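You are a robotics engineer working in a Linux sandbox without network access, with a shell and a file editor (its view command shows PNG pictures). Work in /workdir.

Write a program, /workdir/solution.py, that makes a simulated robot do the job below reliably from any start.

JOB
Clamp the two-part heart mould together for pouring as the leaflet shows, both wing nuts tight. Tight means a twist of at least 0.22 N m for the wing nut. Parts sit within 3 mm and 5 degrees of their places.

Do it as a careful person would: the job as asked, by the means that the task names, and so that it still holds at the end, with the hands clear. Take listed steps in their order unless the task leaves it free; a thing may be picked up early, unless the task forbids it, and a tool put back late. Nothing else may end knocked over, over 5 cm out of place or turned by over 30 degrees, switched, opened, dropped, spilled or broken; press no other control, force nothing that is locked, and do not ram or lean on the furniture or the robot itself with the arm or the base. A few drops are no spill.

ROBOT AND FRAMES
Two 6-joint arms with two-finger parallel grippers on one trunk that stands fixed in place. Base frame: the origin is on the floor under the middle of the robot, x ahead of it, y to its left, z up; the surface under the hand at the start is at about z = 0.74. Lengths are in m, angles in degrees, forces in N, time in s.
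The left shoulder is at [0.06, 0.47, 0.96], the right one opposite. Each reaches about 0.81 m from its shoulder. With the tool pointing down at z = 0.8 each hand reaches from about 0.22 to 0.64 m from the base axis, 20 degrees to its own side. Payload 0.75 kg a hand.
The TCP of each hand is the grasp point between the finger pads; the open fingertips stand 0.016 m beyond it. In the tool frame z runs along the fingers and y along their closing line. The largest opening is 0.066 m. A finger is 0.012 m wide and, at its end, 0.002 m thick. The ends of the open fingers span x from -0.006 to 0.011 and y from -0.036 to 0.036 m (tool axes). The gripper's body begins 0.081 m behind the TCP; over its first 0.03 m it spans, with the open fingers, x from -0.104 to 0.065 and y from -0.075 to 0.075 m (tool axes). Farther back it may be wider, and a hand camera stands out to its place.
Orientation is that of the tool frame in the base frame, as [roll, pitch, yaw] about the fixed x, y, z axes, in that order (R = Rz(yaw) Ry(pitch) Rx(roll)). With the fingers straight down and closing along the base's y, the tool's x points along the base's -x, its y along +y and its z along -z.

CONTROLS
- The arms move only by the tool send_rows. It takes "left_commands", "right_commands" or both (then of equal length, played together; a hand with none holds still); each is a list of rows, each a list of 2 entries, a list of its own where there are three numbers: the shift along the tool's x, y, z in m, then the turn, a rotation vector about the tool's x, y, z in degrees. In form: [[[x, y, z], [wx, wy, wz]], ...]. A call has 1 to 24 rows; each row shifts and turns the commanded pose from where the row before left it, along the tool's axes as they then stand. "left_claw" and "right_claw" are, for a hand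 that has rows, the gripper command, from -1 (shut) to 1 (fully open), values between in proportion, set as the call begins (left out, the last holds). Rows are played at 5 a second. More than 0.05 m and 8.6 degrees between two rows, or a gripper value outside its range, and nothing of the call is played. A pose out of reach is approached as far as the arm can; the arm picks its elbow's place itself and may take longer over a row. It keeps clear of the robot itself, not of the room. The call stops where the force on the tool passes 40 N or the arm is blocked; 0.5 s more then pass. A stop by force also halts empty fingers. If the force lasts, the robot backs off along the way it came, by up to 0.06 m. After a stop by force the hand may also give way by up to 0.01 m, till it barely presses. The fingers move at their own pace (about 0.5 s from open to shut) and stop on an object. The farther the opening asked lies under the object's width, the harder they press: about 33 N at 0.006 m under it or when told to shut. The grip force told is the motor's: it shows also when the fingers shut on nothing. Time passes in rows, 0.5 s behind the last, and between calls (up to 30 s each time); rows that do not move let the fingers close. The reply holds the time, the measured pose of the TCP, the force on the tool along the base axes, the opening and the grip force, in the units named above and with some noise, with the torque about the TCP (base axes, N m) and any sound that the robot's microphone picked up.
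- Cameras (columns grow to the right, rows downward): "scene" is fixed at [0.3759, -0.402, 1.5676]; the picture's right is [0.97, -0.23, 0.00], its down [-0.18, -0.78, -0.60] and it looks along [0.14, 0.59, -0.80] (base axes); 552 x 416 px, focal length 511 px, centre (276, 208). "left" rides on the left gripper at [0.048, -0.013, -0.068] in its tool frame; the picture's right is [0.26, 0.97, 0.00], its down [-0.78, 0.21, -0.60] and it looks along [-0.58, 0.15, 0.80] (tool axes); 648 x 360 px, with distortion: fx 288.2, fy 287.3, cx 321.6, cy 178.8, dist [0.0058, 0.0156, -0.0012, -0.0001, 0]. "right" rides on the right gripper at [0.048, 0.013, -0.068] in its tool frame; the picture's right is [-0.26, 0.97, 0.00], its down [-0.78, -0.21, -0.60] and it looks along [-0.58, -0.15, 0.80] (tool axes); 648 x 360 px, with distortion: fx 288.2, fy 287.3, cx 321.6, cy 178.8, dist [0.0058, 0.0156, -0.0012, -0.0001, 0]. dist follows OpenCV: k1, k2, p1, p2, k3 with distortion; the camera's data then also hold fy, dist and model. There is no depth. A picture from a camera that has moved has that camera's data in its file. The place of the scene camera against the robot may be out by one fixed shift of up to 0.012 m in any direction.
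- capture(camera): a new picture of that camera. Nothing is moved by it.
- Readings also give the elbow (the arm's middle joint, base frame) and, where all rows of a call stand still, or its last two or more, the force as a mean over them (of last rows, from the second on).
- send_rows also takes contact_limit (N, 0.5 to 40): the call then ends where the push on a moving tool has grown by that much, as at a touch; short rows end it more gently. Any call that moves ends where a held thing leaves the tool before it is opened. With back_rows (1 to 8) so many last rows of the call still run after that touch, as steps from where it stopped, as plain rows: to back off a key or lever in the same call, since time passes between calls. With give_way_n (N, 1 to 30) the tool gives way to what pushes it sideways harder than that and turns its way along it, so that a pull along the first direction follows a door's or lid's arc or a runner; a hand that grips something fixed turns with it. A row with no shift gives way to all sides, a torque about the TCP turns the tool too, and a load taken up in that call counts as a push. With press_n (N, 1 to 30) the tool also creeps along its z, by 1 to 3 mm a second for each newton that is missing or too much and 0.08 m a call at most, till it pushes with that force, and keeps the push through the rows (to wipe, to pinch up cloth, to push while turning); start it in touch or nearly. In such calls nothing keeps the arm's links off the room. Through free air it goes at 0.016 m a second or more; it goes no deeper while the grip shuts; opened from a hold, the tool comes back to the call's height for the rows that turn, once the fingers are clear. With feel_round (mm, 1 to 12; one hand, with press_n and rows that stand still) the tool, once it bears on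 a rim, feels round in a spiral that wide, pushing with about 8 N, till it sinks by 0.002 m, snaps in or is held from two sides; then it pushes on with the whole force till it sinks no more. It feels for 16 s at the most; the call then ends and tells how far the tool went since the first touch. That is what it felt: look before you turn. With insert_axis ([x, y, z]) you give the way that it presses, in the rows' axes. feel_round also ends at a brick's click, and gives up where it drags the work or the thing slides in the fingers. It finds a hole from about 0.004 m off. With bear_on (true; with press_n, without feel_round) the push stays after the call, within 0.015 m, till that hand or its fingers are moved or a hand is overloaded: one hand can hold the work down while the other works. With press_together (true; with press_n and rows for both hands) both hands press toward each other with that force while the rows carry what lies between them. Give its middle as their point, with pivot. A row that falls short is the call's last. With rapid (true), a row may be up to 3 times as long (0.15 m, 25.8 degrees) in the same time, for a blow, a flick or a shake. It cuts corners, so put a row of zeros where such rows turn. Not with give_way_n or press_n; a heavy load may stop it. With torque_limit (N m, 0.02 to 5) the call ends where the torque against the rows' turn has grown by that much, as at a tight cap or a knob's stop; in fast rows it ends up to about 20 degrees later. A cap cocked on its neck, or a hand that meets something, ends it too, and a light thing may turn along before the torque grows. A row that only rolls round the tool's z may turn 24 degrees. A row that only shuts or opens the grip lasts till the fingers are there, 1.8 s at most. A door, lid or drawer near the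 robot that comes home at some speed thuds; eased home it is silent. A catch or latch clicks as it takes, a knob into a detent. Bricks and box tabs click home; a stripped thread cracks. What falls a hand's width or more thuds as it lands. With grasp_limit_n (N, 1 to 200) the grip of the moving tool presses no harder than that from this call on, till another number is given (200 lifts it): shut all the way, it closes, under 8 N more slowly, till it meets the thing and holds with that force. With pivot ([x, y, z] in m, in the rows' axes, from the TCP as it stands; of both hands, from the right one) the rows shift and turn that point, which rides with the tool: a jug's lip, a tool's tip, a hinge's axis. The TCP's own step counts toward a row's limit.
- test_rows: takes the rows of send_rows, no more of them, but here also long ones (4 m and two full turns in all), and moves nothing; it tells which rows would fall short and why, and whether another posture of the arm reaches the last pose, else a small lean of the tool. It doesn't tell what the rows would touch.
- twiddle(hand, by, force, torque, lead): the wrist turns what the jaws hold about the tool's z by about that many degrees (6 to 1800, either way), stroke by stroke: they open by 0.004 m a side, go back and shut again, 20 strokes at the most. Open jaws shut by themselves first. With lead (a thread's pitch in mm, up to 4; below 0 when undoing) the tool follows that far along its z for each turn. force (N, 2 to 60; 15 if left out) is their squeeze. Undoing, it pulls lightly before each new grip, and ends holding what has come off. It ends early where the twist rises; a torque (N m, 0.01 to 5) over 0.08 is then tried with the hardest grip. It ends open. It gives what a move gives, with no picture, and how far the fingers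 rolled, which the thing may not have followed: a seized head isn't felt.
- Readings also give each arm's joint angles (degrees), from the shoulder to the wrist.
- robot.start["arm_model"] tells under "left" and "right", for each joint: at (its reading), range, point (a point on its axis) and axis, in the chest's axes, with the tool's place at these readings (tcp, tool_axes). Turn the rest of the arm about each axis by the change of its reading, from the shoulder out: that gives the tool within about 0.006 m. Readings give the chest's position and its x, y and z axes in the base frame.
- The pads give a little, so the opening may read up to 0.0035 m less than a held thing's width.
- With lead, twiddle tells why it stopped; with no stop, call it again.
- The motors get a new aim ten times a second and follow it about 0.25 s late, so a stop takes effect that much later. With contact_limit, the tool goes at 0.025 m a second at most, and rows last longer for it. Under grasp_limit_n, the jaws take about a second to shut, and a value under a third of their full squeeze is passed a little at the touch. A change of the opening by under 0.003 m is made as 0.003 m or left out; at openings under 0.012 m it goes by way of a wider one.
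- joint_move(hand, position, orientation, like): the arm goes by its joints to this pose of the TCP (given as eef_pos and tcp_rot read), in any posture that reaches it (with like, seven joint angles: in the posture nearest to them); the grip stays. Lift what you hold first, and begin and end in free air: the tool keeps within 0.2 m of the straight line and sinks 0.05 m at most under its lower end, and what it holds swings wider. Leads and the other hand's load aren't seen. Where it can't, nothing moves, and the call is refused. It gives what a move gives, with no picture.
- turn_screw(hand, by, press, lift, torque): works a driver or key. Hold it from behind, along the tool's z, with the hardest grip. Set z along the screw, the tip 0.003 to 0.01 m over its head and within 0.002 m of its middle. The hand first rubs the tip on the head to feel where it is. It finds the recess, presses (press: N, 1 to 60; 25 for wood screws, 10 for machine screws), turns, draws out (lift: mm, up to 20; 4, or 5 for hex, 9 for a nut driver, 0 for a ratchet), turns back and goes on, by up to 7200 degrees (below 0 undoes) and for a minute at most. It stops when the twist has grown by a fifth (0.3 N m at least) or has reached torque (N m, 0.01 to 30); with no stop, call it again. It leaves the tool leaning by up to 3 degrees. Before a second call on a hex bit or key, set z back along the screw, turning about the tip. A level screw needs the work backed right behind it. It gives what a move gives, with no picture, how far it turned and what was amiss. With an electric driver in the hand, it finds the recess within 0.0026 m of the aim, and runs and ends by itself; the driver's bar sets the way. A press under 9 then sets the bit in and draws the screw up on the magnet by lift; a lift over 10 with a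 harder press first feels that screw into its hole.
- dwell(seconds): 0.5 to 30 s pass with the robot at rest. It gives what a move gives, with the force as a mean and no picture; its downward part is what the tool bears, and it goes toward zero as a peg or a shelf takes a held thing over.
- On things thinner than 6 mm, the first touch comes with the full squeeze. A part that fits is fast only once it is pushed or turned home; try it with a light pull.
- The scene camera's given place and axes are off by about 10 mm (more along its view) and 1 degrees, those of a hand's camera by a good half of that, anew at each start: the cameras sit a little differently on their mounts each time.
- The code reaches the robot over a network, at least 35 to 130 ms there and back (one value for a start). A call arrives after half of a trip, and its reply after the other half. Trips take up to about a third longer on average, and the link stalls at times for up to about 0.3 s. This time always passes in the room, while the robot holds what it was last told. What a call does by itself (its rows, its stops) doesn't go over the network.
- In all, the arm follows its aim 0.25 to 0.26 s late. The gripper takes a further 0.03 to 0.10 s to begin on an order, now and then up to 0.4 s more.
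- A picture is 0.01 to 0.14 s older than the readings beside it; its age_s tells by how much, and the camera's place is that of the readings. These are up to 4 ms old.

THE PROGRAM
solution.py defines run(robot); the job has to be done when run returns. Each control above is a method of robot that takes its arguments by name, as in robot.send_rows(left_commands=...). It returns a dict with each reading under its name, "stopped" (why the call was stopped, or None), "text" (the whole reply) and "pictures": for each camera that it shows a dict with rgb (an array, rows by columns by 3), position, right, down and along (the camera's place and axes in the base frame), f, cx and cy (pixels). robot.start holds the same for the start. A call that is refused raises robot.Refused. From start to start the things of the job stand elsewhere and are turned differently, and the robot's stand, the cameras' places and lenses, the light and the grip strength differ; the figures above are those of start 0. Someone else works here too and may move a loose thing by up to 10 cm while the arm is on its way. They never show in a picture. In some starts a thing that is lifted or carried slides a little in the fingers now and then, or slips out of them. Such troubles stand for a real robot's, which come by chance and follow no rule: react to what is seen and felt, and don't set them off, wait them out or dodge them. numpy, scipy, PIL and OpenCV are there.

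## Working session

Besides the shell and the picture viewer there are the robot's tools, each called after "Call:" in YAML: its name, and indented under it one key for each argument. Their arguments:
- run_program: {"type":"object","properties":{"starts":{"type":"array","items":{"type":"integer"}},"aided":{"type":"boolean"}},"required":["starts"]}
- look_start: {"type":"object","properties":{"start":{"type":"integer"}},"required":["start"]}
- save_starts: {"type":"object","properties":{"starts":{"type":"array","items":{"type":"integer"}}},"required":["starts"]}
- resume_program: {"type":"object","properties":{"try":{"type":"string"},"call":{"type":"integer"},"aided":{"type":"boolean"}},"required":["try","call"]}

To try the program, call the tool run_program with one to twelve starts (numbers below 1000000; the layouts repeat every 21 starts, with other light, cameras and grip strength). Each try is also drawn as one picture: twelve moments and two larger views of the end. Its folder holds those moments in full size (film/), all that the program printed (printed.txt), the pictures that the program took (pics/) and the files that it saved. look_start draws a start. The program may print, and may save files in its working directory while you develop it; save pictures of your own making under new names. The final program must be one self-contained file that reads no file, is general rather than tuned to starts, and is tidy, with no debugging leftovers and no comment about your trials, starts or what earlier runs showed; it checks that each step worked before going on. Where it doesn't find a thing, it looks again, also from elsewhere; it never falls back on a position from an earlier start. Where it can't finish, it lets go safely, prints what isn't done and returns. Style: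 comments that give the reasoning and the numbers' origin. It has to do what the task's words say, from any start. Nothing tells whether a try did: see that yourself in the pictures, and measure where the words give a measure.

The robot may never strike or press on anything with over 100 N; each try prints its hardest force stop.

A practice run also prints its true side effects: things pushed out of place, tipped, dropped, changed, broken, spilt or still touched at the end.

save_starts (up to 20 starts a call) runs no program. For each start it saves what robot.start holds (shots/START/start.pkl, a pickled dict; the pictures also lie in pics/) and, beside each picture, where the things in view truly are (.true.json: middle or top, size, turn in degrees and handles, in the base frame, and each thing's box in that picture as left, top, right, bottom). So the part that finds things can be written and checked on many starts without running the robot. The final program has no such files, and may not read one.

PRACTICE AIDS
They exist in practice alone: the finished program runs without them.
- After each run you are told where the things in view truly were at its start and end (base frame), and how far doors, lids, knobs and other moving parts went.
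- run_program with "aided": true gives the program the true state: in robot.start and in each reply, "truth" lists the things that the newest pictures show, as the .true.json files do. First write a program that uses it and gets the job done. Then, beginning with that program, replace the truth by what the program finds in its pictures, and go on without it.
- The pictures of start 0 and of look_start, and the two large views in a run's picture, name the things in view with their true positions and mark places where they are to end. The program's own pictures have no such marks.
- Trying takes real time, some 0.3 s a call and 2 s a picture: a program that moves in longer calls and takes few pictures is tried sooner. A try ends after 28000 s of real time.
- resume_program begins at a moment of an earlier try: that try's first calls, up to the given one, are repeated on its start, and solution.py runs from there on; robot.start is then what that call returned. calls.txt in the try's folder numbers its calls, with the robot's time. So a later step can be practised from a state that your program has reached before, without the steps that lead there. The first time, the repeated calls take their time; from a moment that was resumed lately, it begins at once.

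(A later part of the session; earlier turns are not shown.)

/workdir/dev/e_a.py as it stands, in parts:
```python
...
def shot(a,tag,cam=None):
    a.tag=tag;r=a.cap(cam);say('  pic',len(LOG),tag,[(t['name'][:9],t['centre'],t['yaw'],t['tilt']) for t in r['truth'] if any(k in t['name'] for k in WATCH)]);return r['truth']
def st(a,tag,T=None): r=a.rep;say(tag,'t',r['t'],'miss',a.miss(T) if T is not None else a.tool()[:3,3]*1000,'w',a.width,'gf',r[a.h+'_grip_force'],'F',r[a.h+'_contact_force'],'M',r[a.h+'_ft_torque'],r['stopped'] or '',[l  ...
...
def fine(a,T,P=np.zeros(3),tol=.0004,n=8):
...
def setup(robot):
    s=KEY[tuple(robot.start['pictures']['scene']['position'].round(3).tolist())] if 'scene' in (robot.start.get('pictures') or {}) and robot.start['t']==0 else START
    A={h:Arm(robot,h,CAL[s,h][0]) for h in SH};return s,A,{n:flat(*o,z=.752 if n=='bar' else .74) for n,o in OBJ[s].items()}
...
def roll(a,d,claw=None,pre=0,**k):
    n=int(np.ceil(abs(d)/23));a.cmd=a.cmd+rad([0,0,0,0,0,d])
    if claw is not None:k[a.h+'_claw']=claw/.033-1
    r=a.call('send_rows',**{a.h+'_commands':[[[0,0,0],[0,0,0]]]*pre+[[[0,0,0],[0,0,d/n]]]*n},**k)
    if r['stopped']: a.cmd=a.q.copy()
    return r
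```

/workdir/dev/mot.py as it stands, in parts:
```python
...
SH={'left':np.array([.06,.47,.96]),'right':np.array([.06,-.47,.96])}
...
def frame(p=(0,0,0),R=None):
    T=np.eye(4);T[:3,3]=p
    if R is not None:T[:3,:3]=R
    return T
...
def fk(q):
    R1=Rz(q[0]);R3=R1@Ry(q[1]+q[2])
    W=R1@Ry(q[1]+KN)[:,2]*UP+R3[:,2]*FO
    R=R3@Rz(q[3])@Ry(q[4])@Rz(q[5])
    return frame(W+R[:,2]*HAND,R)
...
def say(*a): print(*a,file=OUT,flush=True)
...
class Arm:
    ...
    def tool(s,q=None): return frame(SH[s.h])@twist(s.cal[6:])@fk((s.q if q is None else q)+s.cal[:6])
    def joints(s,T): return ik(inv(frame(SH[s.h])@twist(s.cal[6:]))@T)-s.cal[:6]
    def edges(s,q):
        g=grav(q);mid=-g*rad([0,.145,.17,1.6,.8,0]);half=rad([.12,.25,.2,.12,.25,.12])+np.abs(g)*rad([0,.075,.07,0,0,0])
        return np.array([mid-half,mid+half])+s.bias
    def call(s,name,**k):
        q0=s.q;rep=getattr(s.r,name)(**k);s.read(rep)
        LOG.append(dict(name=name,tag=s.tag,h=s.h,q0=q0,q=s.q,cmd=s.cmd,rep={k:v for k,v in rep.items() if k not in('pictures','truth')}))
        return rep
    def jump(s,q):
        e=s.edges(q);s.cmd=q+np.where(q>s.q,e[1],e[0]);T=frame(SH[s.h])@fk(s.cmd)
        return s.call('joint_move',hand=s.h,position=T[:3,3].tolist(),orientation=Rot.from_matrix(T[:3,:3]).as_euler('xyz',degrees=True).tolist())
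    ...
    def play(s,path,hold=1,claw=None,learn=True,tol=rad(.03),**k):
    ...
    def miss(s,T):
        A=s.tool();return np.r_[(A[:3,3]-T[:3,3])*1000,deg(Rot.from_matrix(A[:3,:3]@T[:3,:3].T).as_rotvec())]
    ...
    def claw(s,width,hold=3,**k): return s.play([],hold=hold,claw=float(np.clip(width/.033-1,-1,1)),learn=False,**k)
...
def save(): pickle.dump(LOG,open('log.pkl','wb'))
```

```bash
cd /workdir/dev; cat e_a2.py e_a3.py e_a4.py; echo ------; cat vis0.py; echo ------; cat shapes.py; echo -----; cat fing2.py; echo ----; cat data.py last.py o.sh
```

```text
WATCH=['pink'];START=6
def run(robot):
    try:
        s,A,O=setup(robot);l,r=A['left'],A['right'];B=O['base'];t=.012
        for h in A: home(A[h])
        Gs=lambda z:[boxg(th,z,f) for th in range(-40,41,5) for f in (0,1)]
        move(l,seen(l,O['pink'],'pink mould half',0),up(B,t),Gs(.007),.066,.005,'pink',.066);home(l)
        WATCH[:]=['pin']
        for x,sx in ((-.045,-1),(-.005,1)):
            P=O['block']@frame((x,0,.008));Q=B@frame((sx*.031,0,t+.003))
            az=np.arctan2(*(P[:3,3]-SH['right'])[1::-1]);P[:3,:3]=Rz(az);Q[:3,:3]=Rz(np.arctan2(*(Q[:3,3]-SH['right'])[1::-1]))
            move(r,P,Q,[boxg(-th,.023,1) for th in (0,5,10,15,20,25,30)],.024,.011,'pin',.02)
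        home(r);WATCH[:]=['pin','blue']
        move(l,seen(l,O['blue'],'blue mould half',0),up(B,t+.02),Gs(.006),.066,.017,'blue',.066);WATCH[:]=['bar','blue','base']
        LIM[0]=.585
        move(l,seen(l,O['bar'],'clamp bar',0),up(B,t+.038),Gs(.0),.06,.019,'bar',.058);home(l);shot(l,'end','scene')
    finally: save()
WATCH=['nut','base'];START=6
def upright(a,x,y,yaw,spot):
    N=flat(x,y,rad(yaw),.7485)@frame((0,.0105,0),Rx(np.pi/2))
    th=rad(35);b=np.array([0,np.cos(th),np.sin(th)]);x=np.array([0,np.sin(th),-np.cos(th)]);R=np.c_[x,np.cross(-b,x),-b]
    G=frame(np.array([0,0,.015])+b*.011-x*.003,R);grasp(a,N@G,.054,'nut')
    U=min((flat(*spot,rad(y),.7425)@frame(R=Rx(rad(15))) for y in range(0,360,10)),key=lambda U:np.abs(a.joints(U@G)[[3,5]]).sum()+10*(not ok(a,U@G)))
    travel(a,up(U@G,.012));lower(a,U@G,step=.005);tr=release(a,.056,'nut')
    t=[t for t in tr if t['name']=='wing nut' and t['tilt']<10][0];return flat(*t['centre'][:2],rad(t['yaw']))
GN=frame((0,0,.022),Rz(np.pi/2)@np.diag([1.,-1,-1]))
def run(robot):
    try:
        s,A,O=setup(robot);a=A['right'];B=O['base'];home(a)
        N=upright(a,.441,-.268,30,(.40,-.25))
        T=best(a,[N@GN,N@FLIP@GN]);Tg=grasp(a,T,.052,'nut2');H=inv(Tg)@N;H[1,3]=0;say(H[:3,3]*1000)
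        S=B@frame((.078,0,.069-.004));S=min((S@frame(R=Rz(rad(y))) for y in range(0,360,5)),key=lambda S:abs(a.joints(S@inv(H))[5]+rad(150)))
        insert(a,S@inv(H),H[:3,3],.004,'stud');shot(a,'on stud');shot(a,'on stud','scene')
        a.claw(0,hold=1)
    finally: save()
WATCH=['nut','base'];START=6
def run(robot):
    try:
        s,A,O=setup(robot);a=A['right'];a.cmd=a.q+a.edges(a.q)[1]*[0,1,1,0,0,0];T=a.tool()
        a.claw(.052);a.jump(a.q+[0,1e-4,1e-4,0,0,0]);fine(a,T);a.claw(0);z0=a.tool()[2,3]
        for i in range(16):
            q6=a.q[5];r=roll(a,180,torque_limit=.3);st(a,f'{i} turned {deg(a.q[5]-q6):.1f}',T)
            if i%3==0 or r['stopped']: shot(a,'t')
            if r['stopped']: break
            roll(a,-180,claw=.052,pre=2);T=up(T,-.000625)
            if a.miss(T)[2]>1: dip(a,.0015)
            fine(a,up(T,a.miss(T)[2]/1000),tol=.001);a.claw(0,hold=1)
        for i in range(3): a.call('dwell',seconds=1);st(a,f'dwell {deg(a.q[5]):.1f}',T)
    finally: save()
------
import numpy as np, cv2
from scipy.spatial import ConvexHull
from scipy.spatial.transform import Rotation as Rot
OTHER,TEAL,GREY,PINK,BLUE,WARM,DARK=range(7)
def frame(p=(0,0,0),R=None):
    T=np.eye(4);T[:3,3]=p
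    if R is not None:T[:3,:3]=R
    return T
def inv(T): return frame(-T[:3,:3].T@T[:3,3],T[:3,:3].T)
def apply(T,P): return P@T[:3,:3].T+T[:3,3]
def twist(v): return frame(v[:3],Rot.from_rotvec(v[3:]).as_matrix())
def untwist(T): return np.r_[T[:3,3],Rot.from_matrix(T[:3,:3]).as_rotvec()]
def flat(x,y,yaw,z=.74): return frame((x,y,z),Rot.from_euler('z',yaw).as_matrix())
class Picture:
    def __init__(s,d):
        s.rgb=d['rgb'].astype(np.float32);s.h,s.w=s.rgb.shape[:2]
        s.f=np.array([d['f'],d.get('fy',d['f'])]);s.c=np.array([d['cx'],d['cy']]);s.dist=np.array(d.get('dist',np.zeros(5)),float)
        s.given=frame(d['position'],Rot.from_matrix(np.c_[d['right'],d['down'],d['along']]).as_matrix())
        s.smooth=cv2.GaussianBlur(s.rgb,(0,0),.6)
        I=cv2.GaussianBlur(s.rgb,(0,0),.8)+4
        a=np.log(I[...,0]/I[...,1]);b=np.log(I[...,2]/I[...,1]);v=I.max(2)
        m=(a<-.2)&(b<.12)&(b>-.25)&(v>55)
        ta,tb,tv=(np.median(a[m]),np.median(b[m]),np.median(v[m])) if m.mean()>.03 else (-.38,0,140)
        a=a-ta-.33;b=b-tb;s.a,s.b,s.v=a,b,v/tv
        L=np.zeros(a.shape,np.uint8)
        L[(a<-.17)&(b>-.25)]=TEAL
        L[(a>=-.17)&(a<.15)&(np.abs(b)<.18)]=GREY
        L[(a<-.2)&(b>.11)]=BLUE
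        L[(a>=.15)&(b>-.25*a)]=PINK
        L[(a>0)&(b<-.18)&(b<-.5*a)]=WARM
        L[(s.v<.55)&(np.hypot(a,b)<.25)]=DARK
        s.label=L
    def project(s,P):
        z=np.maximum(P[...,2],1e-3);x,y=P[...,0]/z,P[...,1]/z
        r=np.minimum(x*x+y*y,3.);k1,k2,p1,p2,k3=s.dist;g=1+r*(k1+r*(k2+r*k3))
        return np.stack([x*g+2*p1*x*y+p2*(r+2*x*x),y*g+p1*(r+2*y*y)+2*p2*x*y],-1)*s.f+s.c
    def rays(s,uv):
        K=np.array([[s.f[0],0,s.c[0]],[0,s.f[1],s.c[1]],[0,0,1]])
        x=cv2.undistortPoints(np.asarray(uv,float).reshape(-1,1,2),K,s.dist).reshape(-1,2)
        return np.c_[x,np.ones(len(x))]
    def inside(s,uv,m=3): return (uv[...,0]>m)&(uv[...,0]<s.w-1-m)&(uv[...,1]>m)&(uv[...,1]<s.h-1-m)
    def sample(s,im,uv,mode=cv2.INTER_LINEAR):
        uv=uv.astype(np.float32);return cv2.remap(im,uv[...,0],uv[...,1],mode,borderMode=cv2.BORDER_REPLICATE)
    def edges(s,uv,n,reach,own,kind):
        """offset along n of the best edge, and its strength"""
        t=np.arange(-round(reach*2)-6,round(reach*2)+7)*.5
        G=uv[:,None]+t[None,:,None]*n[:,None];side=np.c_[-n[:,1],n[:,0]][:,None]
        prof=sum(s.sample(s.smooth,G+k*side) for k in (-1,0,1))/3
        lab=s.sample(s.label,G,cv2.INTER_NEAREST)
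        g=prof[:,6:-4]-prof[:,4:-6]
        mag=np.linalg.norm(g,axis=2);li,lo=lab[:,:-10],lab[:,10:];drop=-g.sum(2)
        own=own[:,None];kind=kind[:,None]
        ok=np.select([kind==0,kind==1,kind==2,kind==3],[(li==own)&(lo!=own)&((lo!=DARK)|(own==DARK)),(li==own)&(drop>0),(li==own)&(lo==own),drop<0],True)
        ok&=s.inside(G[:,5:-5],2)
        c=mag[:,1:-1];peak=(c>=mag[:,:-2])&(c>mag[:,2:])&ok[:,1:-1];tt=t[6:-6]
        sc=np.where(peak,np.minimum(c,60+.2*c)*np.exp(-.7*(tt/reach)**2),0);k=sc.argmax(1);i=np.arange(len(k))
        l,m,r=mag[i,k],mag[i,k+1],mag[i,k+2]
        return tt[k]+.25*(l-r)/np.minimum(l-2*m+r,-1e-6),np.where(sc[i,k]>0,m,0)
SIL,HOLE,CREASE,LIGHT,ANY=range(5)
def ring(r,z,c=(0,0),n=40):
    a=np.arange(n)*2*np.pi/n;return np.c_[c[0]+r*np.cos(a),c[1]+r*np.sin(a),np.full(n,z)]
def rrect(l,w,r,z,n=5):
    P=[]
    for k,(sx,sy) in enumerate([(1,1),(-1,1),(-1,-1),(1,-1)]):
        a=(k+np.linspace(0,1,n))*np.pi/2;P.append(np.c_[sx*(l/2-r)+r*np.cos(a),sy*(w/2-r)+r*np.sin(a),np.full(n,z)])
    return np.vstack(P)
def planes(V): return np.unique(np.round(ConvexHull(V).equations,7),axis=0)
def blocked(eq,P,eye,slack=.0004):
    d=eye-P;L=np.linalg.norm(d,axis=1,keepdims=True);den=(d/L)@eq[:,:3].T;num=-(P@eq[:,:3].T+eq[:,3]+slack)
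    den=np.where(np.abs(den)<1e-9,1e-9,den);t=num/den
    return np.maximum(np.where(den<0,t,0).max(1),0)<np.minimum(np.where(den>0,t,9).min(1),L[:,0])
def outline(V,Tco):
    """index pairs of the silhouette edges of a convex piece, material on the left in the picture"""
    C=apply(Tco,V);x=(C[:,:2]/np.maximum(C[:,2:],1e-3)).astype(np.float32)
    k=cv2.convexHull(x,returnPoints=False).ravel();return k,np.roll(k,-1)
class Model:
    def __init__(s): s.V=np.zeros((0,3));s.pieces=[];s.curves=[]
    def _add(s,V): k=np.arange(len(V))+len(s.V);s.V=np.vstack([s.V,V]);return k
    def solid(s,V,own=None,kind=SIL,eq=True): s.pieces.append((s._add(V),own,kind,planes(V) if eq else None));return s
    def curve(s,V,own,kind,closed=True): s.curves.append((s._add(V),own,kind,closed));return s
    def samples(s,pic,Tco,step=4.):
        """points on the visible edges: vertex pairs and shares, with the side the material is on"""
        eye=inv(Tco)[:3,3];A,B,own,kind,piece=[],[],[],[],[]
        def put(a,b,o,k,j): A.append(a);B.append(b);own.append(np.full(len(a),o));kind.append(np.full(len(a),k));piece.append(np.full(len(a),j))
        for j,(ix,o,k,eq) in enumerate(s.pieces):
            if o is None: continue
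            a,b=outline(s.V[ix],Tco)
            if k==HOLE: a,b=b,a
            put(ix[a],ix[b],o,k,j)
        for ix,o,k,closed in s.curves:
            a,b=(ix,np.roll(ix,-1)) if closed else (ix[:-1],ix[1:])
            if k==CREASE:
                t=s.V[b]-s.V[a];e=eye-s.V[a];out=np.c_[t[:,1],-t[:,0],0*t[:,0]]
                keep=(out*e).sum(1)>.12*np.linalg.norm(out,axis=1)*np.linalg.norm(e,axis=1);a,b=a[keep],b[keep]
            if k!=HOLE: a,b=b,a
            put(a,b,o,k,-1)
        A,B,own,kind,piece=map(np.concatenate,(A,B,own,kind,piece))
        C=apply(Tco,s.V);U=pic.project(C);L=np.minimum(np.linalg.norm(U[A]-U[B],axis=1),900)*(np.minimum(C[A,2],C[B,2])>.015)
        L=L*np.where(kind==HOLE,1.5,1);cum=np.cumsum(L);at=np.arange(step/2,cum[-1],step);i=np.searchsorted(cum,at);t=1-(cum[i]-at)/L[i]
        t=t*C[A[i],2]/(t*C[A[i],2]+(1-t)*C[B[i],2])
        P=s.V[A[i]]+t[:,None]*(s.V[B[i]]-s.V[A[i]]);uv=pic.project(apply(Tco,P));keep=pic.inside(uv)
        for j,(ix,o,k,eq) in enumerate(s.pieces):
            if keep.any(): keep[keep]=~blocked(eq,P[keep],eye)|(piece[i][keep]==j)
        i,t,P,uv=i[keep],t[keep],P[keep],uv[keep]
        d=pic.project(apply(Tco,P+.001*(s.V[B[i]]-s.V[A[i]])))-uv;d/=np.linalg.norm(d,axis=1,keepdims=True)
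        return dict(a=A[i],b=B[i],t=t,P=P,uv=uv,n=np.c_[d[:,1],-d[:,0]],own=own[i],kind=kind[i])
def box(l,w,r,z0,z1): return np.vstack([rrect(l,w,r,z0),rrect(l,w,r,z1)])
def lathe(prof,c=(0,0),n=40): return np.vstack([ring(r,z,c,n) for r,z in prof])
------
from vis0 import *
G0=dict(
 base=dict(l=194,w=90,t=8,s=78,r=4,h=69,ch=1,fx=59.6,fy=28.6,fw=3.5,fh=5,ft=1.5,fe=35),
 pink=dict(l=118,w=56,h=20,r=2.5,s=28,hr=3.2,hz=14),
 blue=dict(l=118,w=56,h=18,r=2.5,s=28,hr=3.4,cr=6),
 bar=dict(l=188,w=44,h=8,r=5,s=78,hr=4.5,cr=6),
 block=dict(l=150,w=50,h=20,r=4,p1=-45,p2=-5,cx=48,cr=6,pr=3,pt=42,ch=1),
 funnel=dict(r=24,h=50,ri=22,z1=42))
def build(n,g,eq=True):
    m=Model();g=type('G',(),{k:v/1000 for k,v in g.items()})
    if n=='base':
        m.solid(box(g.l,g.w,.0003,0,g.t),None,eq=eq).curve(rrect(g.l,g.w,.0003,g.t),GREY,SIL)
        for s in (-1,1):
            m.solid(lathe([(g.r,g.t),(g.r,g.h-g.ch),(g.r-g.ch,g.h)],(s*g.s,0)),GREY,ANY,eq)
            prof=[(0,0),(g.fw,0),(g.fw,g.fh),(g.fw-g.ft,g.fh),(0,g.fh*.4)]
            m.solid(np.array([(s*(g.fx+u),y*(g.fy+g.fw),g.t+z) for u,z in prof for y in (-1,1)]),GREY,HOLE,eq)
            for y in (-1,1): m.solid(np.array([(s*x,y*(g.fy+u),g.t+z) for u,z in prof for x in (g.fe,g.fx+g.fw)]),GREY,HOLE,eq)
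    elif n=='funnel':
        m.solid(lathe([(g.r,g.h),(g.r,g.z1),(.005,.015)]),WARM,SIL,eq).curve(ring(g.ri,g.h),WARM,HOLE)
    else:
        c={'pink':PINK,'blue':BLUE}.get(n,WARM)
        if n=='pink':
            m.solid(box(g.l,g.w,g.r,0,g.h),c,SIL,False);m.pieces[0]=m.pieces[0][:3]+(planes(box(g.l,g.w,g.r,0,.005)),)
        else: m.solid(box(g.l,g.w,g.r,0,g.h),c,SIL,eq)
        m.curve(rrect(g.l,g.w,g.r,g.h),c,CREASE)
        if n=='block':
            m.curve(ring(g.cr,g.h,(g.cx,0)),c,HOLE)
            for x in (g.p1,g.p2): m.solid(lathe([(g.pr,g.h-.005),(g.pr,g.pt-g.ch),(g.pr-g.ch,g.pt)],(x,0)),WARM,ANY,eq)
        else:
            for s in (-1,1): m.curve(ring(g.hr,g.hz if n=='pink' else g.h,(s*g.s,0)),c,HOLE)
            if n!='pink': m.curve(ring(g.cr,g.h),c,HOLE)
    return m
def finger_solids(w):
    out=[]
    for s in (-1,1):
        V=np.array([(7,-1,17),(-5,-1,17),(7,3,17),(-5,3,17),(-26,4,-40),(-26,22,-40),(16,21,-25),(19,3,-30),(-30,5,-55),(20,5,-55),(20,30,-50)])/1000.
        K=np.array([(18,3,-28),(18,30,-28),(28,3,-36),(28,32,-36),(36,3,-46),(36,32,-46),(10,3,-60),(10,32,-60)])/1000.
        for W in (V,K): out.append(planes(W*[1,s,1]+[0,s*w/2,0]))
    return out
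def draw(pic,S,d=None,q=None,im=None,sc=1.5):
    if im is None: im=cv2.resize(pic.rgb[...,::-1].astype(np.uint8),None,fx=sc,fy=sc,interpolation=cv2.INTER_CUBIC)
    for i,(u,n) in enumerate(zip(S['uv'],S['n'])):
        c=(0,255,255) if d is None else (255,0,255) if q[i]==0 else (0,255,0) if abs(d[i])<.6 else (0,0,255)
        f=lambda u:tuple(np.round(((u+.5)*sc-.5)*8).astype(int))
        cv2.circle(im,f(u),8,c,-1,cv2.LINE_AA,3)
        if d is None: cv2.line(im,f(u),f(u+3*n),c,1,cv2.LINE_AA,3)
    return im
-----
from fing import *
from montage import *
def lines(g,w):
    """3D segments (a,b,inner point) of both fingers"""
    xf,xb,xb2,xo,yo,yt,zt=g[:7];out=[]
    for s in (-1,1):
        F=np.array([xf,s*w/2,zt]);B=np.array([xb,s*w/2,zt]);B2=np.array([xb2,s*(w/2+g[7]),-.04])
        O1=np.array([xf,s*(w/2+yt),zt]);O2=np.array([xo,s*(w/2+yo),-.025]);mid=(F+B+B2+O2)/4
        out+=[(F,B,mid,6),(B,B2,mid,24),(O1,O2,mid,24)]
    return out
p=Picture(load('007_start5')[0][1]['pictures']['right'])
obs={.066:[[(228,131),(239,154),(200,360),(150,172)],[(427,80),(427,109),(582,360),(648,76)]],.0499:[[(250.7,126.7),(260,152),(228,360),(175,170)],[(401,86),(402,114),(531,360),(648,91)]],.0169:[[(296,113),(304,140),(296,360),(175,200)],[(349,100),(352,127),(438,360),(508,121)]]}
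def dl(a,b,m): t=b-a;t=t/np.linalg.norm(t,axis=-1,keepdims=True);d=m-a;return t[...,0]*d[...,1]-t[...,1]*d[...,0]
def res(v):
    T=inv(mount('right')@twist(v[:6]));r=list(v[3:6]/.003)+list(v[:3]/.005);g=v[6:]
    for w,o in obs.items():
        Ls=lines(g,w)
        for k in (0,1):
            pr=lambda P:p.project(apply(T,P))
            r+=list(pr(Ls[3*k][0])-o[k][0])+list(pr(Ls[3*k][1])-o[k][1])+[dl(pr(Ls[3*k+1][0]),pr(Ls[3*k+1][1]),np.array(o[k][2])),dl(pr(Ls[3*k+2][0]),pr(Ls[3*k+2][1]),np.array(o[k][3]))]
    return np.r_[r,(g[6]-.016)/1e-4,(g[5]-.002)/.001,g[7]/1e-4,(g[0]+g[1])/.01]
s=least_squares(res,np.r_[np.zeros(6),.006,-.006,-.012,.015,.02,.002,.016,0],x_scale=.001);print(s.x*1000,np.abs(s.fun).max())
g=s.x[6:]
def samples(g,w,T,pic):
    A,B,P,I=[],[],[],[]
    for j,(a,b,mid,n) in enumerate(lines(g,w)):
        t=np.linspace(.2,.8,n) if n<10 else np.linspace(.03,.95 if w>.03 or j%3==1 else .5,n)**1.0
        P.append(a+t[:,None]*(b-a));A.append(np.tile((b-a)*.01,(n,1)));I.append(np.tile(mid,(n,1)))
    P,A,I=map(np.vstack,(P,A,I));uv=pic.project(apply(T,P));t=pic.project(apply(T,P+A))-uv;t/=np.linalg.norm(t,axis=1,keepdims=True)
    n=np.c_[-t[:,1],t[:,0]];n*=np.sign(((uv-pic.project(apply(T,I)))*n).sum(1))[:,None]
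    return uv,n
groups={}
for st in range(21):
    s0=pickle.load(open(f'/workdir/shots/{st}/start.pkl','rb'))
    for h in ('left','right'): groups[st,h]=[(Picture(s0['pictures'][h]),.066)]
for st in (0,1,5,6,9,10):
    L=load(f'007_start{st}')
    for h in ('left','right'):
        groups[st,h]+=[(Picture(r['pictures'][h]),r[h+'_grip_width']) for t,r in L if h in r['pictures'] and t=='claw' and r[h+'_grip_width']>.01]
        groups[st,h]+=[(Picture(r['pictures'][h]),r[h+'_grip_width']) for t,r in L[20:] if h in r['pictures'] and t!='claw'][:2]
E={}
grid=np.array(np.meshgrid(*[np.arange(-.012,.0121,.0012)]*3)).reshape(3,-1).T
for (st,h),G in groups.items():
    pic,w=G[-1];T=inv(mount(h));uv,n=samples(g,w,T,pic)
    P=np.vstack([a+np.linspace(.1,.8,6)[:,None]*(b-a) for a,b,m,k in lines(g,w)]);N=np.repeat(n[np.cumsum([0,6,24,24,6,24])+3],6,0)
    U=pic.project(apply(T,P)[None]-grid[:,None]);lum=np.log(cv2.GaussianBlur(pic.rgb.mean(2),(0,0),2)+10)
    sc=(np.clip(pic.sample(lum,U+3*N)-pic.sample(lum,U-3*N),-.3,.5)*pic.inside(U)).sum(1)
    E[st,h]=np.r_[grid[sc.argmax()],0,0,0]
keys=list(groups)
for reach in (5,3,2,1.5):
    M={}
    for k in keys:
        M[k]=[]
        for pic,w in groups[k]:
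            uv,n=samples(g,w,inv(mount(k[1])@twist(E[k])),pic)
            d,q=pic.edges(uv,n,reach,np.full(len(uv),DARK),np.full(len(uv),LIGHT));M[k].append((uv+d[:,None]*n,n,q>20))
    def rk(k,e,g):
        r=[]
        for (pic,w),(m,n,ok) in zip(groups[k],M[k]):
            uv,_=samples(g,w,inv(mount(k[1])@twist(e)),pic);r.append((((uv-m)*n).sum(1))[ok])
        r=np.concatenate(r);r=r/np.sqrt(1+np.abs(r)/.3)/.4
        return np.r_[r,e[:3]/.004,e[3:]/.007]
    for it in range(4):
        n=len(keys)*6+8;H=np.zeros((n,n));b=np.zeros(n);tot=[]
        for i,k in enumerate(keys):
            v=np.r_[E[k],g];r0=rk(k,v[:6],v[6:]);J=np.array([(rk(k,(v+d)[:6],(v+d)[6:])-r0)/1e-6 for d in np.eye(14)*1e-6]).T
            ix=np.r_[i*6:i*6+6,n-8:n];H[np.ix_(ix,ix)]+=J.T@J;b[ix]+=J.T@r0;tot.append(np.median(np.abs(r0))*.4)
        H[-2,-2]+=1e12;b[-2]+=1e12*(g[6]-.016)
        d=-np.linalg.solve(H,b);g=g+d[-8:]
        for i,k in enumerate(keys):E[k]=E[k]+d[i*6:i*6+6]
    print(reach,g*1000,np.median(tot),max(tot))
A=np.array([E[k] for k in keys]);A[:,:3]*=1000;A[:,3:]*=57.3
print('left',A[0::2].mean(0),A[0::2].std(0));print('right',A[1::2].mean(0),A[1::2].std(0))
print(np.linalg.norm(A[:,:3],axis=1).round(1));print(np.linalg.norm(A[:,3:],axis=1).round(2))
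pickle.dump((g,E),open('/workdir/dev/fing.pkl','wb'))
----
import pickle,cv2,numpy as np
from scipy.spatial.transform import Rotation as Rot
def load(run):
    L=pickle.load(open(f'/workdir/runs/{run}/log.pkl','rb'))
    for tag,r in L:
        for p in r['pictures'].values():
            if p['rgb'].ndim<3: p['rgb']=cv2.imdecode(p['rgb'],1)
    return L
import sys,glob,pickle,cv2,numpy as np
from montage import montage
d=sorted(glob.glob('/workdir/runs/*'+(sys.argv[2] if len(sys.argv)>2 else '')))[-1]
L=[l for l in pickle.load(open(d+'/log.pkl','rb')) if l['name']=='capture'];L=eval('L['+sys.argv[1]+']') if ':' in sys.argv[1] else [L[i] for i in eval(sys.argv[1])]
montage([cv2.imdecode(l['pic']['rgb'],1)[...,::-1].copy() for l in L],'/workdir/view/a.png',3,labels=[l['tag'] for l in L])
#!/bin/bash
d=$(ls -d /workdir/runs/*$1 | tail -n 1); echo $d; sed 's/, /,/g' $d/out.txt | cut -c1-${2:-330}
```

View /workdir/start0/pics/000_scene.png

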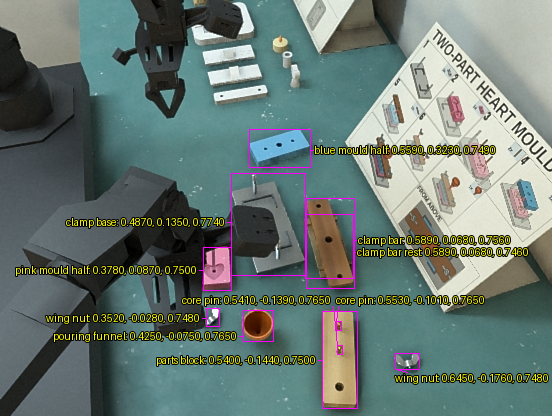

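```bash
cd /workdir; ls runs; ls runs/018_start6 runs/018_start6/pics | head -40; cat runs/018_start6/printed.txt | tail -30; tail -30 runs/018_start6/calls.txt; cat runs/018_start6/out.txt
```

```text
003_start13
004_start13
005_start13
006_start6
006_start9
007_start0
007_start1
007_start10
007_start5
007_start6
007_start9
008_start10
008_start5
008_start6
008_start9
009_start5
010_start0
010_start5
011_start5
012_start6
013_start6
014_start5
015_start10
015_start6
016_start6
017_start6
018_start6
runs/018_start6:
calls.txt
film
film.png
log.pkl
out.txt
pics
printed.txt
solution.py

runs/018_start6/pics:
292_right.json
292_right.png
314_right.json
314_right.png
327_right.json
327_right.png
338_right.json
338_right.png
270 317.9 s send_rows
271 320.7 s send_rows
272 321.7 s send_rows
273 324.1 s send_rows
274 324.1 s capture
275 327.0 s send_rows
276 328.5 s send_rows
277 330.7 s send_rows
278 333.5 s send_rows
279 334.3 s send_rows
280 335.1 s send_rows
281 336.6 s send_rows
282 338.7 s send_rows
283 341.5 s send_rows
284 343.0 s send_rows
285 345.2 s send_rows
286 345.3 s capture
287 348.2 s send_rows
288 349.0 s send_rows
289 349.8 s send_rows
290 351.2 s send_rows
291 353.4 s send_rows
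292 356.2 s send_rows
293 357.0 s send_rows
294 358.5 s send_rows
295 359.6 s send_rows
296 359.7 s capture
297 361.3 s dwell
298 362.9 s dwell
299 364.4 s dwell
0 turned 179.7 t 297.4 miss [  -0.81    0.31    1.41    0.46   -0.13 -179.49] w 0.0374 gf 32.8 F [2.4, 3.2, -0.6] M [-0.1, -0.02, 0.06]  []
  pic 13 t [('clamp bas', [0.408, -0.009, 0.774], -117.0, 0), ('wing nut', [0.466, -0.212, 0.748], 143.0, 90), ('wing nut', [0.373, -0.078, 0.818], -67.0, 0)]
1 turned 179.4 t 308.5 miss [  -3.11   -0.56    0.97   -0.      0.19 -179.49] w 0.0374 gf 32.9 F [0.1, 1.0, -3.1] M [-0.13, -0.07, 0.11]  []
2 turned 179.2 t 317.9 miss [  -4.72   -1.46   -3.56   -0.69   -0.61 -179.4 ] w 0.0357 gf 33.2 F [-7.8, -9.2, 2.7] M [-0.03, 0.2, 0.07]  []
3 turned 179.4 t 324.1 miss [  -3.13   -2.26   -3.33   -0.63   -0.76 -179.7 ] w 0.0357 gf 32.9 F [-3.7, -5.1, 1.7] M [0.04, 0.16, 0.07]  []
  pic 33 t [('clamp bas', [0.408, -0.01, 0.774], -117.0, 0), ('wing nut', [0.466, -0.212, 0.748], 143.0, 90), ('wing nut', [0.372, -0.079, 0.814], 117.0, 0)]
4 turned 179.3 t 330.7 miss [  -2.21   -1.48   -3.04   -0.1    -0.37 -179.41] w 0.0357 gf 31.8 F [-0.2, -0.1, 0.4] M [-0.24, 0.11, 0.05]  []
5 turned 179.4 t 338.7 miss [ -1.31  -1.66  -3.3    0.43   0.01 179.99] w 0.0357 gf 33.0 F [-1.6, -2.8, 3.3] M [-0.29, 0.11, 0.05]  []
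6 turned 179.6 t 345.2 miss [  -0.29   -1.28   -3.2     0.01    0.18 -179.81] w 0.0354 gf 32.8 F [-0.3, -1.6, 0.1] M [-0.31, -0.03, 0.05]  []
  pic 45 t [('clamp bas', [0.408, -0.01, 0.774], -117.0, 0), ('wing nut', [0.466, -0.212, 0.748], 143.0, 90), ('wing nut', [0.373, -0.079, 0.812], -56.0, 0)]
7 turned 179.2 t 353.4 miss [  -0.38   -1.22   -3.11    0.57    0.07 -179.42] w 0.0354 gf 33.0 F [-2.2, -1.6, 0.0] M [-0.12, -0.04, 0.1]  []
8 turned 26.2 t 359.6 miss [  2.12  -1.22  -1.71   0.33  -0.04 -26.91] w 0.0148 gf 33.0 F [2.8, 3.1, 0.8] M [-0.22, 0.19, -0.08] stopped in row 3 (right hand): the held thing left the tool; the commanded pose is now the measured one ['stopped in row 3 (right hand): the held thing left the tool; the commanded pose is now the measured one']
  pic 55 t [('clamp bas', [0.407, -0.009, 0.774], -118.0, 0), ('wing nut', [0.466, -0.212, 0.748], 143.0, 90), ('wing nut', [0.371, -0.079, 0.812], 153.0, 0)]
dwell -123.4 t 361.3 miss [  2.12  -1.22  -1.71   0.33  -0.04 -26.81] w 0.0148 gf 33.1 F [1.5, 3.1, 1.3] M [-0.08, 0.06, -0.07]  []
dwell -123.4 t 362.9 miss [  2.12  -1.22  -1.71   0.33  -0.04 -26.81] w 0.0148 gf 33.0 F [0.4, 2.2, 0.1] M [-0.03, 0.04, -0.06]  []
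dwell -123.4 t 364.4 miss [  2.12  -1.22  -1.71   0.33  -0.04 -26.81] w 0.0148 gf 32.9 F [1.7, 1.8, 0.6] M [-0.06, 0.09, -0.04]  []
```

```bash
cd /workdir/dev; python3 last.py ':' 018_start6; cat montage.py; cat cal.py | cut -c1-1500
```

```text
import sys,cv2,numpy as np
def montage(files,out,cols=3,scale=1.0,labels=None):
    ims=[cv2.imread(f) if isinstance(f,str) else f for f in files]
    ims=[cv2.resize(i,None,fx=scale,fy=scale,interpolation=cv2.INTER_CUBIC if scale>1 else cv2.INTER_AREA) for i in ims]
    h=max(i.shape[0] for i in ims);w=max(i.shape[1] for i in ims)
    rows=(len(ims)+cols-1)//cols
    M=np.zeros((rows*h,cols*w,3),np.uint8)
    for k,i in enumerate(ims):
        y,x=k//cols*h,k%cols*w
        M[y:y+i.shape[0],x:x+i.shape[1]]=i
        if labels: cv2.putText(M,str(labels[k]),(x+4,y+16),0,0.55,(0,255,255),2)
    cv2.imwrite(out,M)
CAL={(0, 'left'): ([0.00544, 0.00543, -0.00489, -0.01636, -0.01348, 0.07741, -0.00489, -0.00017, 0.0003, -0.00144, -0.00322, 5e-05], [0.05213, -0.01137, -0.06495, -0.52681, -0.42053, 1.25646]), (0, 'right'): ([0.00211, -0.01035, -0.01198, -0.00647, 0.0022, 0.02828, -0.00251, 0.00159, -0.0015, -0.00184, 0.01317, 2e-05], [0.04549, 0.0145, -0.06508, -0.45184, -0.58554, 1.75617]), (1, 'left'): ([0.00069, 0.00174, 0.00405, -0.00045, -0.02471, 0.01182, -0.00407, -0.00096, 0.00154, 0.00036, -0.00187, 1e-05], [0.04544, -0.00949, -0.06965, -0.5465, -0.40853, 1.26617]), (1, 'right'): ([0.01063, 0.00413, 0.00296, -0.03068, 0.01173, -0.01992, 0.00293, 0.00117, 0.00075, -0.00228, -0.00411, 7e-05], [0.0471, 0.01437, -0.06462, -0.44243, -0.59889, 1.75942]), (5, 'left'): ([0.01345, -0.00483, -0.00276, -0.043, -0.02606, 0.06998, -0.00569, 0.00315, 0.00073, -0.00344, 0.00729, 8e-05], [0.04943, -0.01194, -0.06966, -0.53548, -0.42372, 1.26268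]), (5, 'right'): ([0.00952, -0.00729, 0.00407, -0.03534, -0.00325, 0.0213, 0.00029, 0.00188, 0.00121, -0.00396, 0.00716, 7e-05], [0.04193, 0.00881, -0.07358, -0.44229, -0.57433, 1.76219]), (6, 'left'): ([0.01439, -0.00158, -0.00781, -0.0474, 0.04882, 0.0563, 0.00722, 0.00327, -0.00119, -0.00591, 0.00465, 8e-05], [0.04948, -0.01197, -0.06374, -0.55202, -0.42519, 1.25624]), (6, 'right'): ([-0.00781, -0.00358, 0.00124, 0.02576, 0.01714, -0.0088, 0.00356, -0.00145, 0.00073, -0.0024, 0.00269, -6e-05], [0.05307, 0.01142, -0.07348, -0.45174, -0.57711, 1.75574]), (
OBJ={0: {'base': [0.4868, 0.13493, -1.51798], 'pink': [0.37834, 0.08691, 1.42452], 'blue': [0.55889, 0.32313, 0.1456], 'bar': [0.58915, 0.06782, -1.62215], 'funnel': [0.42496, -0.07476, 2.18141], 'block': [0.53987, -0.14402, -1.86488]}, 1: {'base': [0.34138, 0.02003, 2.46199], 'pink': [0.33851, 0.22428, 1.61271], 'blue': [0.5671, 0.22663, -1.73066], 'bar': [0.61729, -0.0177, -1.15387], 'funnel': [0.512, -0.37127, 0.47125], 'block': [0.53272, -0.20798, -2.19861]}, 5: {'base': [0.40376, 0.00507, 0.56261], 'pink': [0.31652, 0.21717, 1.40269], 'blue': [0.44635, 0.29473, 1.16341], 'bar': [0.59411, 0.04462, -1.6236], 'funnel': [0.28912, -0.24583, 0.64578], 'block': [0.55314, -0.18776, -1.77769]}, 6: {'base': [0.40798, -0.00897, -2.04736], 'pink': [0.38806, 0.30135, 3.08643], 'blue': [0.52803, 0.20846, 0.23249], 'bar': [0.58457, 0.03878, -1.04785], 'funnel': [0.65146, -0.23818, -0.17442], 'block': [0.57191, -0.18043, -1.58071]}, 9: {'base': [0.36632, -0.09111, 0.96613], 'pink': [0.45083, 0.28091, 0.16379], 'blue': [0.62228, 0.27426, -3.06157], 'bar': [0.53284, 0.11977, -1.54182], 'funnel': [0.51084, -0.2548, 1.85015], 'block': [0.58188, -0.11802, -1.62436]}, 10: {'base': [0.33501, 0.02025, 1.64521], 'pink': [0.39176, 0.24009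, 1.35066], 'blue': [0.56109, 0.21313, -2.46873], 'bar': [0.54086, 0.02584, -2.02728], 'funnel': [0.66501, -0.17434, -2.09436], 'block': [0.56627, -0.19297, -1.5001]}}
KEY={(0.376, -0.402, 1.568): 0, (0.269, 0.622, 1.378): 1, (0.146, 0.924, 1.709): 5, (0.218, -0.42, 1.591): 6, (0.207, -0.492, 1.521): 9, (0.33, 0.622, 1.526): 10}
```

View /workdir/view/a.png

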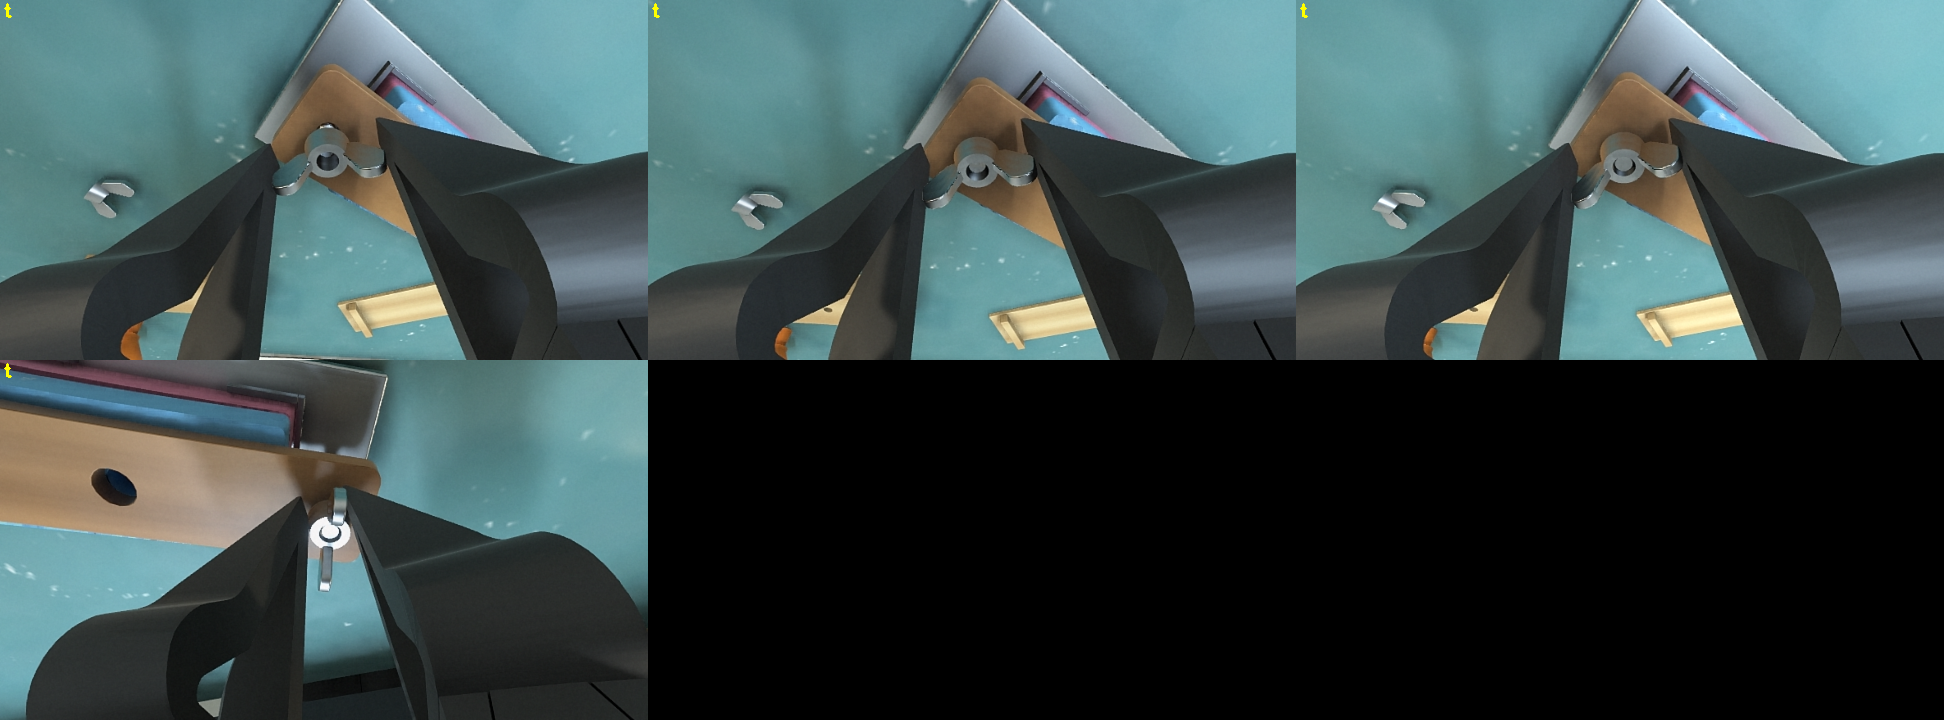

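```bash
cd /workdir/dev; cat > e_a5.py <<'EOF'
WATCH=['nut','base'];START=6
def run(robot):
    try:
        s,A,O=setup(robot);a=A['right'];a.cmd=a.q+a.edges(a.q)[1]*[0,1,1,0,0,0];T=a.tool();say(T[:3,3],deg(a.q))
        a.claw(.054);a.jump(a.q+[0,1e-4,1e-4,0,0,0]);fine(a,T);shot(a,'open');roll(a,90)
        for i in range(16):
            q6=a.q[5];r=roll(a,223,claw=.023,pre=3,torque_limit=.25);st(a,f'{i} turned {deg(a.q[5]-q6):.1f}',T)
            if i%2==0 or r['stopped']: shot(a,'t')
            if r['stopped']: break
            roll(a,-223,claw=.056,pre=3)
            m=a.miss(T)
            if np.hypot(*m[:2])>1.5 or abs(m[2])>2.5: say('  recentre',m);a.play([np.r_[a.joints(T)[:5],a.q[5]]],learn=False)
        for i in range(2): a.call('dwell',seconds=1);st(a,f'dwell {deg(a.q[5]):.1f}',T)
    finally: save()
EOF
cat mot.py cal.py e_a.py e_a5.py > ../solution.py
```

```text
(no output)
```

Call:
resume_program:
  try: "016_start6"
  call: 241
  aided: true

```text
start 6: the program ran to its end; ended at 374 s after 48 calls; force stops 0; side effects: none; picture: runs/019_start6/film.png
truly, at the start (base frame, m): clamp base middle [0.408, -0.009, 0.774], turned -117.0 degrees; pink mould half middle [0.388, 0.301, 0.75], turned 177.0 degrees; core pin middle [0.572, -0.135, 0.765], turned -91.0 degrees; core pin middle [0.572, -0.175, 0.765], turned -91.0 degrees; blue mould half middle [0.528, 0.208, 0.749], turned 13.0 degrees; clamp bar middle [0.585, 0.039, 0.756], turned -60.0 degrees; pouring funnel middle [0.651, -0.238, 0.765], turned -10.0 degrees; wing nut middle [0.466, -0.212, 0.748], turned 143.0 degrees; wing nut middle [0.441, -0.268, 0.748], turned 30.0 degrees; parts block middle [0.572, -0.18, 0.75], turned -91.0 degrees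; clamp bar rest middle [0.585, 0.039, 0.746], turned -60.0 degrees
truly, at the end (base frame, m): clamp base middle [0.408, -0.009, 0.774], turned -117.0 degrees; blue mould half middle [0.407, -0.008, 0.781], turned -116.0 degrees; clamp bar middle [0.408, -0.008, 0.794], turned -117.0 degrees; pouring funnel middle [0.651, -0.238, 0.765], turned -10.0 degrees; wing nut middle [0.466, -0.212, 0.748], turned 143.0 degrees; wing nut middle [0.372, -0.078, 0.81], turned 114.0 degrees; parts block middle [0.569, -0.182, 0.75], turned -90.0 degrees; clamp bar rest middle [0.584, 0.039, 0.746], turned -60.0 degrees; cottage ridge beam middle [0.514, 0.41, 0.746], turned -90.0 degrees; cottage roof slab middle [0.514, 0.483, 0.754], turned 90.0 degrees; cottage roof slab middle [0.514, 0.562, 0.754], turned -90.0 degrees; heart mould leaflet middle [0.812, 0.012, 0.873], turned -89.0 degrees
```

```bash
cd /workdir/dev; ./o.sh; python3 last.py '-6:'
```

```text
/workdir/runs/019_start6
[ 0.37 -0.08  0.83] [  52.34   37.9    78.88   -1.69   62.   -149.87]
  pic 11 open [('clamp bas',[0.408,-0.009,0.774],-117.0,0),('wing nut',[0.466,-0.212,0.748],143.0,90),('wing nut',[0.372,-0.078,0.816],113.0,0)]
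0 turned 222.9 t 298.7 miss [ 0.71  1.5   2.28  0.1  -0.31 47.1 ] w 0.0226 gf 0.1 F [2.1,2.8,-3.3] M [-0.01,-0.04,0.06]  []
  pic 14 t [('clamp bas',[0.408,-0.009,0.774],-117.0,0),('wing nut',[0.466,-0.212,0.748],143.0,90),('wing nut',[0.372,-0.078,0.815],-75.0,0)]
  recentre [  0.82   2.9    4.18   0.93   0.29 -90.17]
1 turned 222.4 t 306.5 miss [-1.01 -1.71 -3.28 -0.48  0.25 47.6 ] w 0.0229 gf 0.1 F [-3.4,-3.9,2.5] M [-0.15,-0.01,0.08]  []
  recentre [ -0.72  -2.71  -4.38  -0.14  -0.24 -90.39]
2 turned 222.3 t 315.1 miss [ 1.2   1.2   1.99 -0.26 -0.1  47.41] w 0.0229 gf 0.5 F [7.5,8.9,-3.9] M [-0.22,0.09,0.03]  []
  pic 21 t [('clamp bas',[0.408,-0.009,0.774],-117.0,0),('wing nut',[0.466,-0.212,0.748],143.0,90),('wing nut',[0.372,-0.078,0.814],-76.0,0)]
  recentre [  0.51   2.2    2.79   0.62   0.15 -90.87]
3 turned 222.7 t 322.9 miss [-2.69  0.19 -3.18 -0.21  0.12 47.09] w 0.0229 gf 0.0 F [-3.9,-1.6,1.2] M [-0.1,0.19,-0.05]  []
  recentre [  0.69  -2.71  -3.9    0.13  -0.15 -91.39]
4 turned 222.1 t 330.7 miss [ 0.39  0.92  2.31 -0.13  0.06 46.71] w 0.0229 gf 0.3 F [4.7,6.2,-2.3] M [-0.09,0.03,0.08]  []
  pic 28 t [('clamp bas',[0.408,-0.009,0.774],-117.0,0),('wing nut',[0.466,-0.212,0.748],143.0,90),('wing nut',[0.372,-0.078,0.813],-74.0,0)]
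  recentre [  0.81   1.91   2.99   0.7    0.34 -91.57]
5 turned 222.5 t 338.5 miss [-1.31 -1.21 -4.38 -0.59  0.35 46.3 ] w 0.0232 gf 0.3 F [0.8,0.8,1.4] M [-0.01,0.08,0.01]  []
  recentre [ -1.2   -0.72  -4.79   0.02  -0.11 -91.49]
6 turned 222.3 t 346.2 miss [ 1.8  -0.18  1.6   0.   -0.08 46.  ] w 0.0232 gf 0.1 F [4.6,6.5,-4.3] M [-0.11,-0.03,0.03]  []
  pic 35 t [('clamp bas',[0.408,-0.009,0.774],-117.0,0),('wing nut',[0.466,-0.212,0.748],143.0,90),('wing nut',[0.372,-0.078,0.812],-77.0,0)]
  recentre [  2.1    0.01   2.79   0.6    0.12 -92.17]
7 turned 223.1 t 354.5 miss [-1.91 -0.9  -3.17 -0.47  0.36 45.4 ] w 0.0235 gf 0.1 F [-1.9,-1.7,1.4] M [-0.17,0.12,0.01]  []
  recentre [ -1.71  -0.91  -3.98  -0.1   -0.08 -92.19]
8 turned 222.7 t 362.4 miss [ 2.19  0.03  3.   -0.03 -0.07 44.91] w 0.0226 gf 0.6 F [-0.7,-1.5,-1.9] M [-0.02,-0.07,0.05]  []
  pic 42 t [('clamp bas',[0.408,-0.009,0.774],-117.0,0),('wing nut',[0.466,-0.212,0.748],143.0,90),('wing nut',[0.372,-0.078,0.81],-80.0,0)]
  recentre [  2.52   1.4    3.66   0.99   0.18 -92.47]
9 turned 222.8 t 370.9 miss [-1.92 -1.5  -2.37 -0.47  0.37 45.2 ] w 0.0226 gf 0.1 F [2.0,2.5,0.5] M [-0.17,0.06,0.04] stopped in row 13 (right hand): the held thing left the tool; the commanded pose is now the measured one ['stopped in row 13 (right hand): the held thing left the tool; the commanded pose is now the measured one'
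  pic 46 t [('clamp bas',[0.408,-0.009,0.774],-117.0,0),('wing nut',[0.466,-0.212,0.748],143.0,90),('wing nut',[0.372,-0.078,0.81],114.0,0)]
dwell 165.0 t 372.7 miss [-1.92 -1.5  -2.37 -0.47  0.37 45.2 ] w 0.0226 gf 0.2 F [1.8,2.4,0.3] M [-0.21,0.01,0.04]  []
dwell 165.1 t 374.3 miss [-1.92 -1.5  -2.47 -0.47  0.37 45.2 ] w 0.0226 gf 0.0 F [1.1,1.5,-0.2] M [-0.15,0.01,0.02]  []
```

```bash
cd /workdir/dev; tail -4 ../runs/019_start6/calls.txt; cat > e_a5.py <<'EOF'
WATCH=['nut','base'];START=6
def run(robot):
    try:
        s,A,O=setup(robot);a=A['right'];T=a.tool();T[:3,3]+=[.0019,.0015,.0024];q=a.joints(T);q[5]=a.q[5]
        a.claw.__func__;a.cmd=a.q.copy();a.claw(.056)
        c=q+a.edges(q).mean(0);a.cmd=c;F=frame(SH['right'])@fk(c)
        a.call('joint_move',hand='right',position=F[:3,3].tolist(),orientation=Rot.from_matrix(F[:3,:3]).as_euler('xyz',degrees=True).tolist());st(a,'mid',T)
        for i in range(5):
            roll(a,-223,claw=.056,pre=3);st(a,'back',T)
            q6=a.q[5];r=roll(a,223,claw=.023,pre=3,torque_limit=.25);st(a,f'{i} turned {deg(a.q[5]-q6):.1f}',T)
            shot(a,'t')
            if r['stopped'] and 'left the tool' not in r['stopped']: break
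        for i in range(2): a.call('dwell',seconds=1);st(a,f'dwell {deg(a.q[5]):.1f}',T)
    finally: save()
EOF
cat mot.py cal.py e_a.py e_a5.py > ../solution.py
```

```text
286 370.9 s send_rows
287 371.1 s capture
288 372.7 s dwell
289 374.3 s dwell
```

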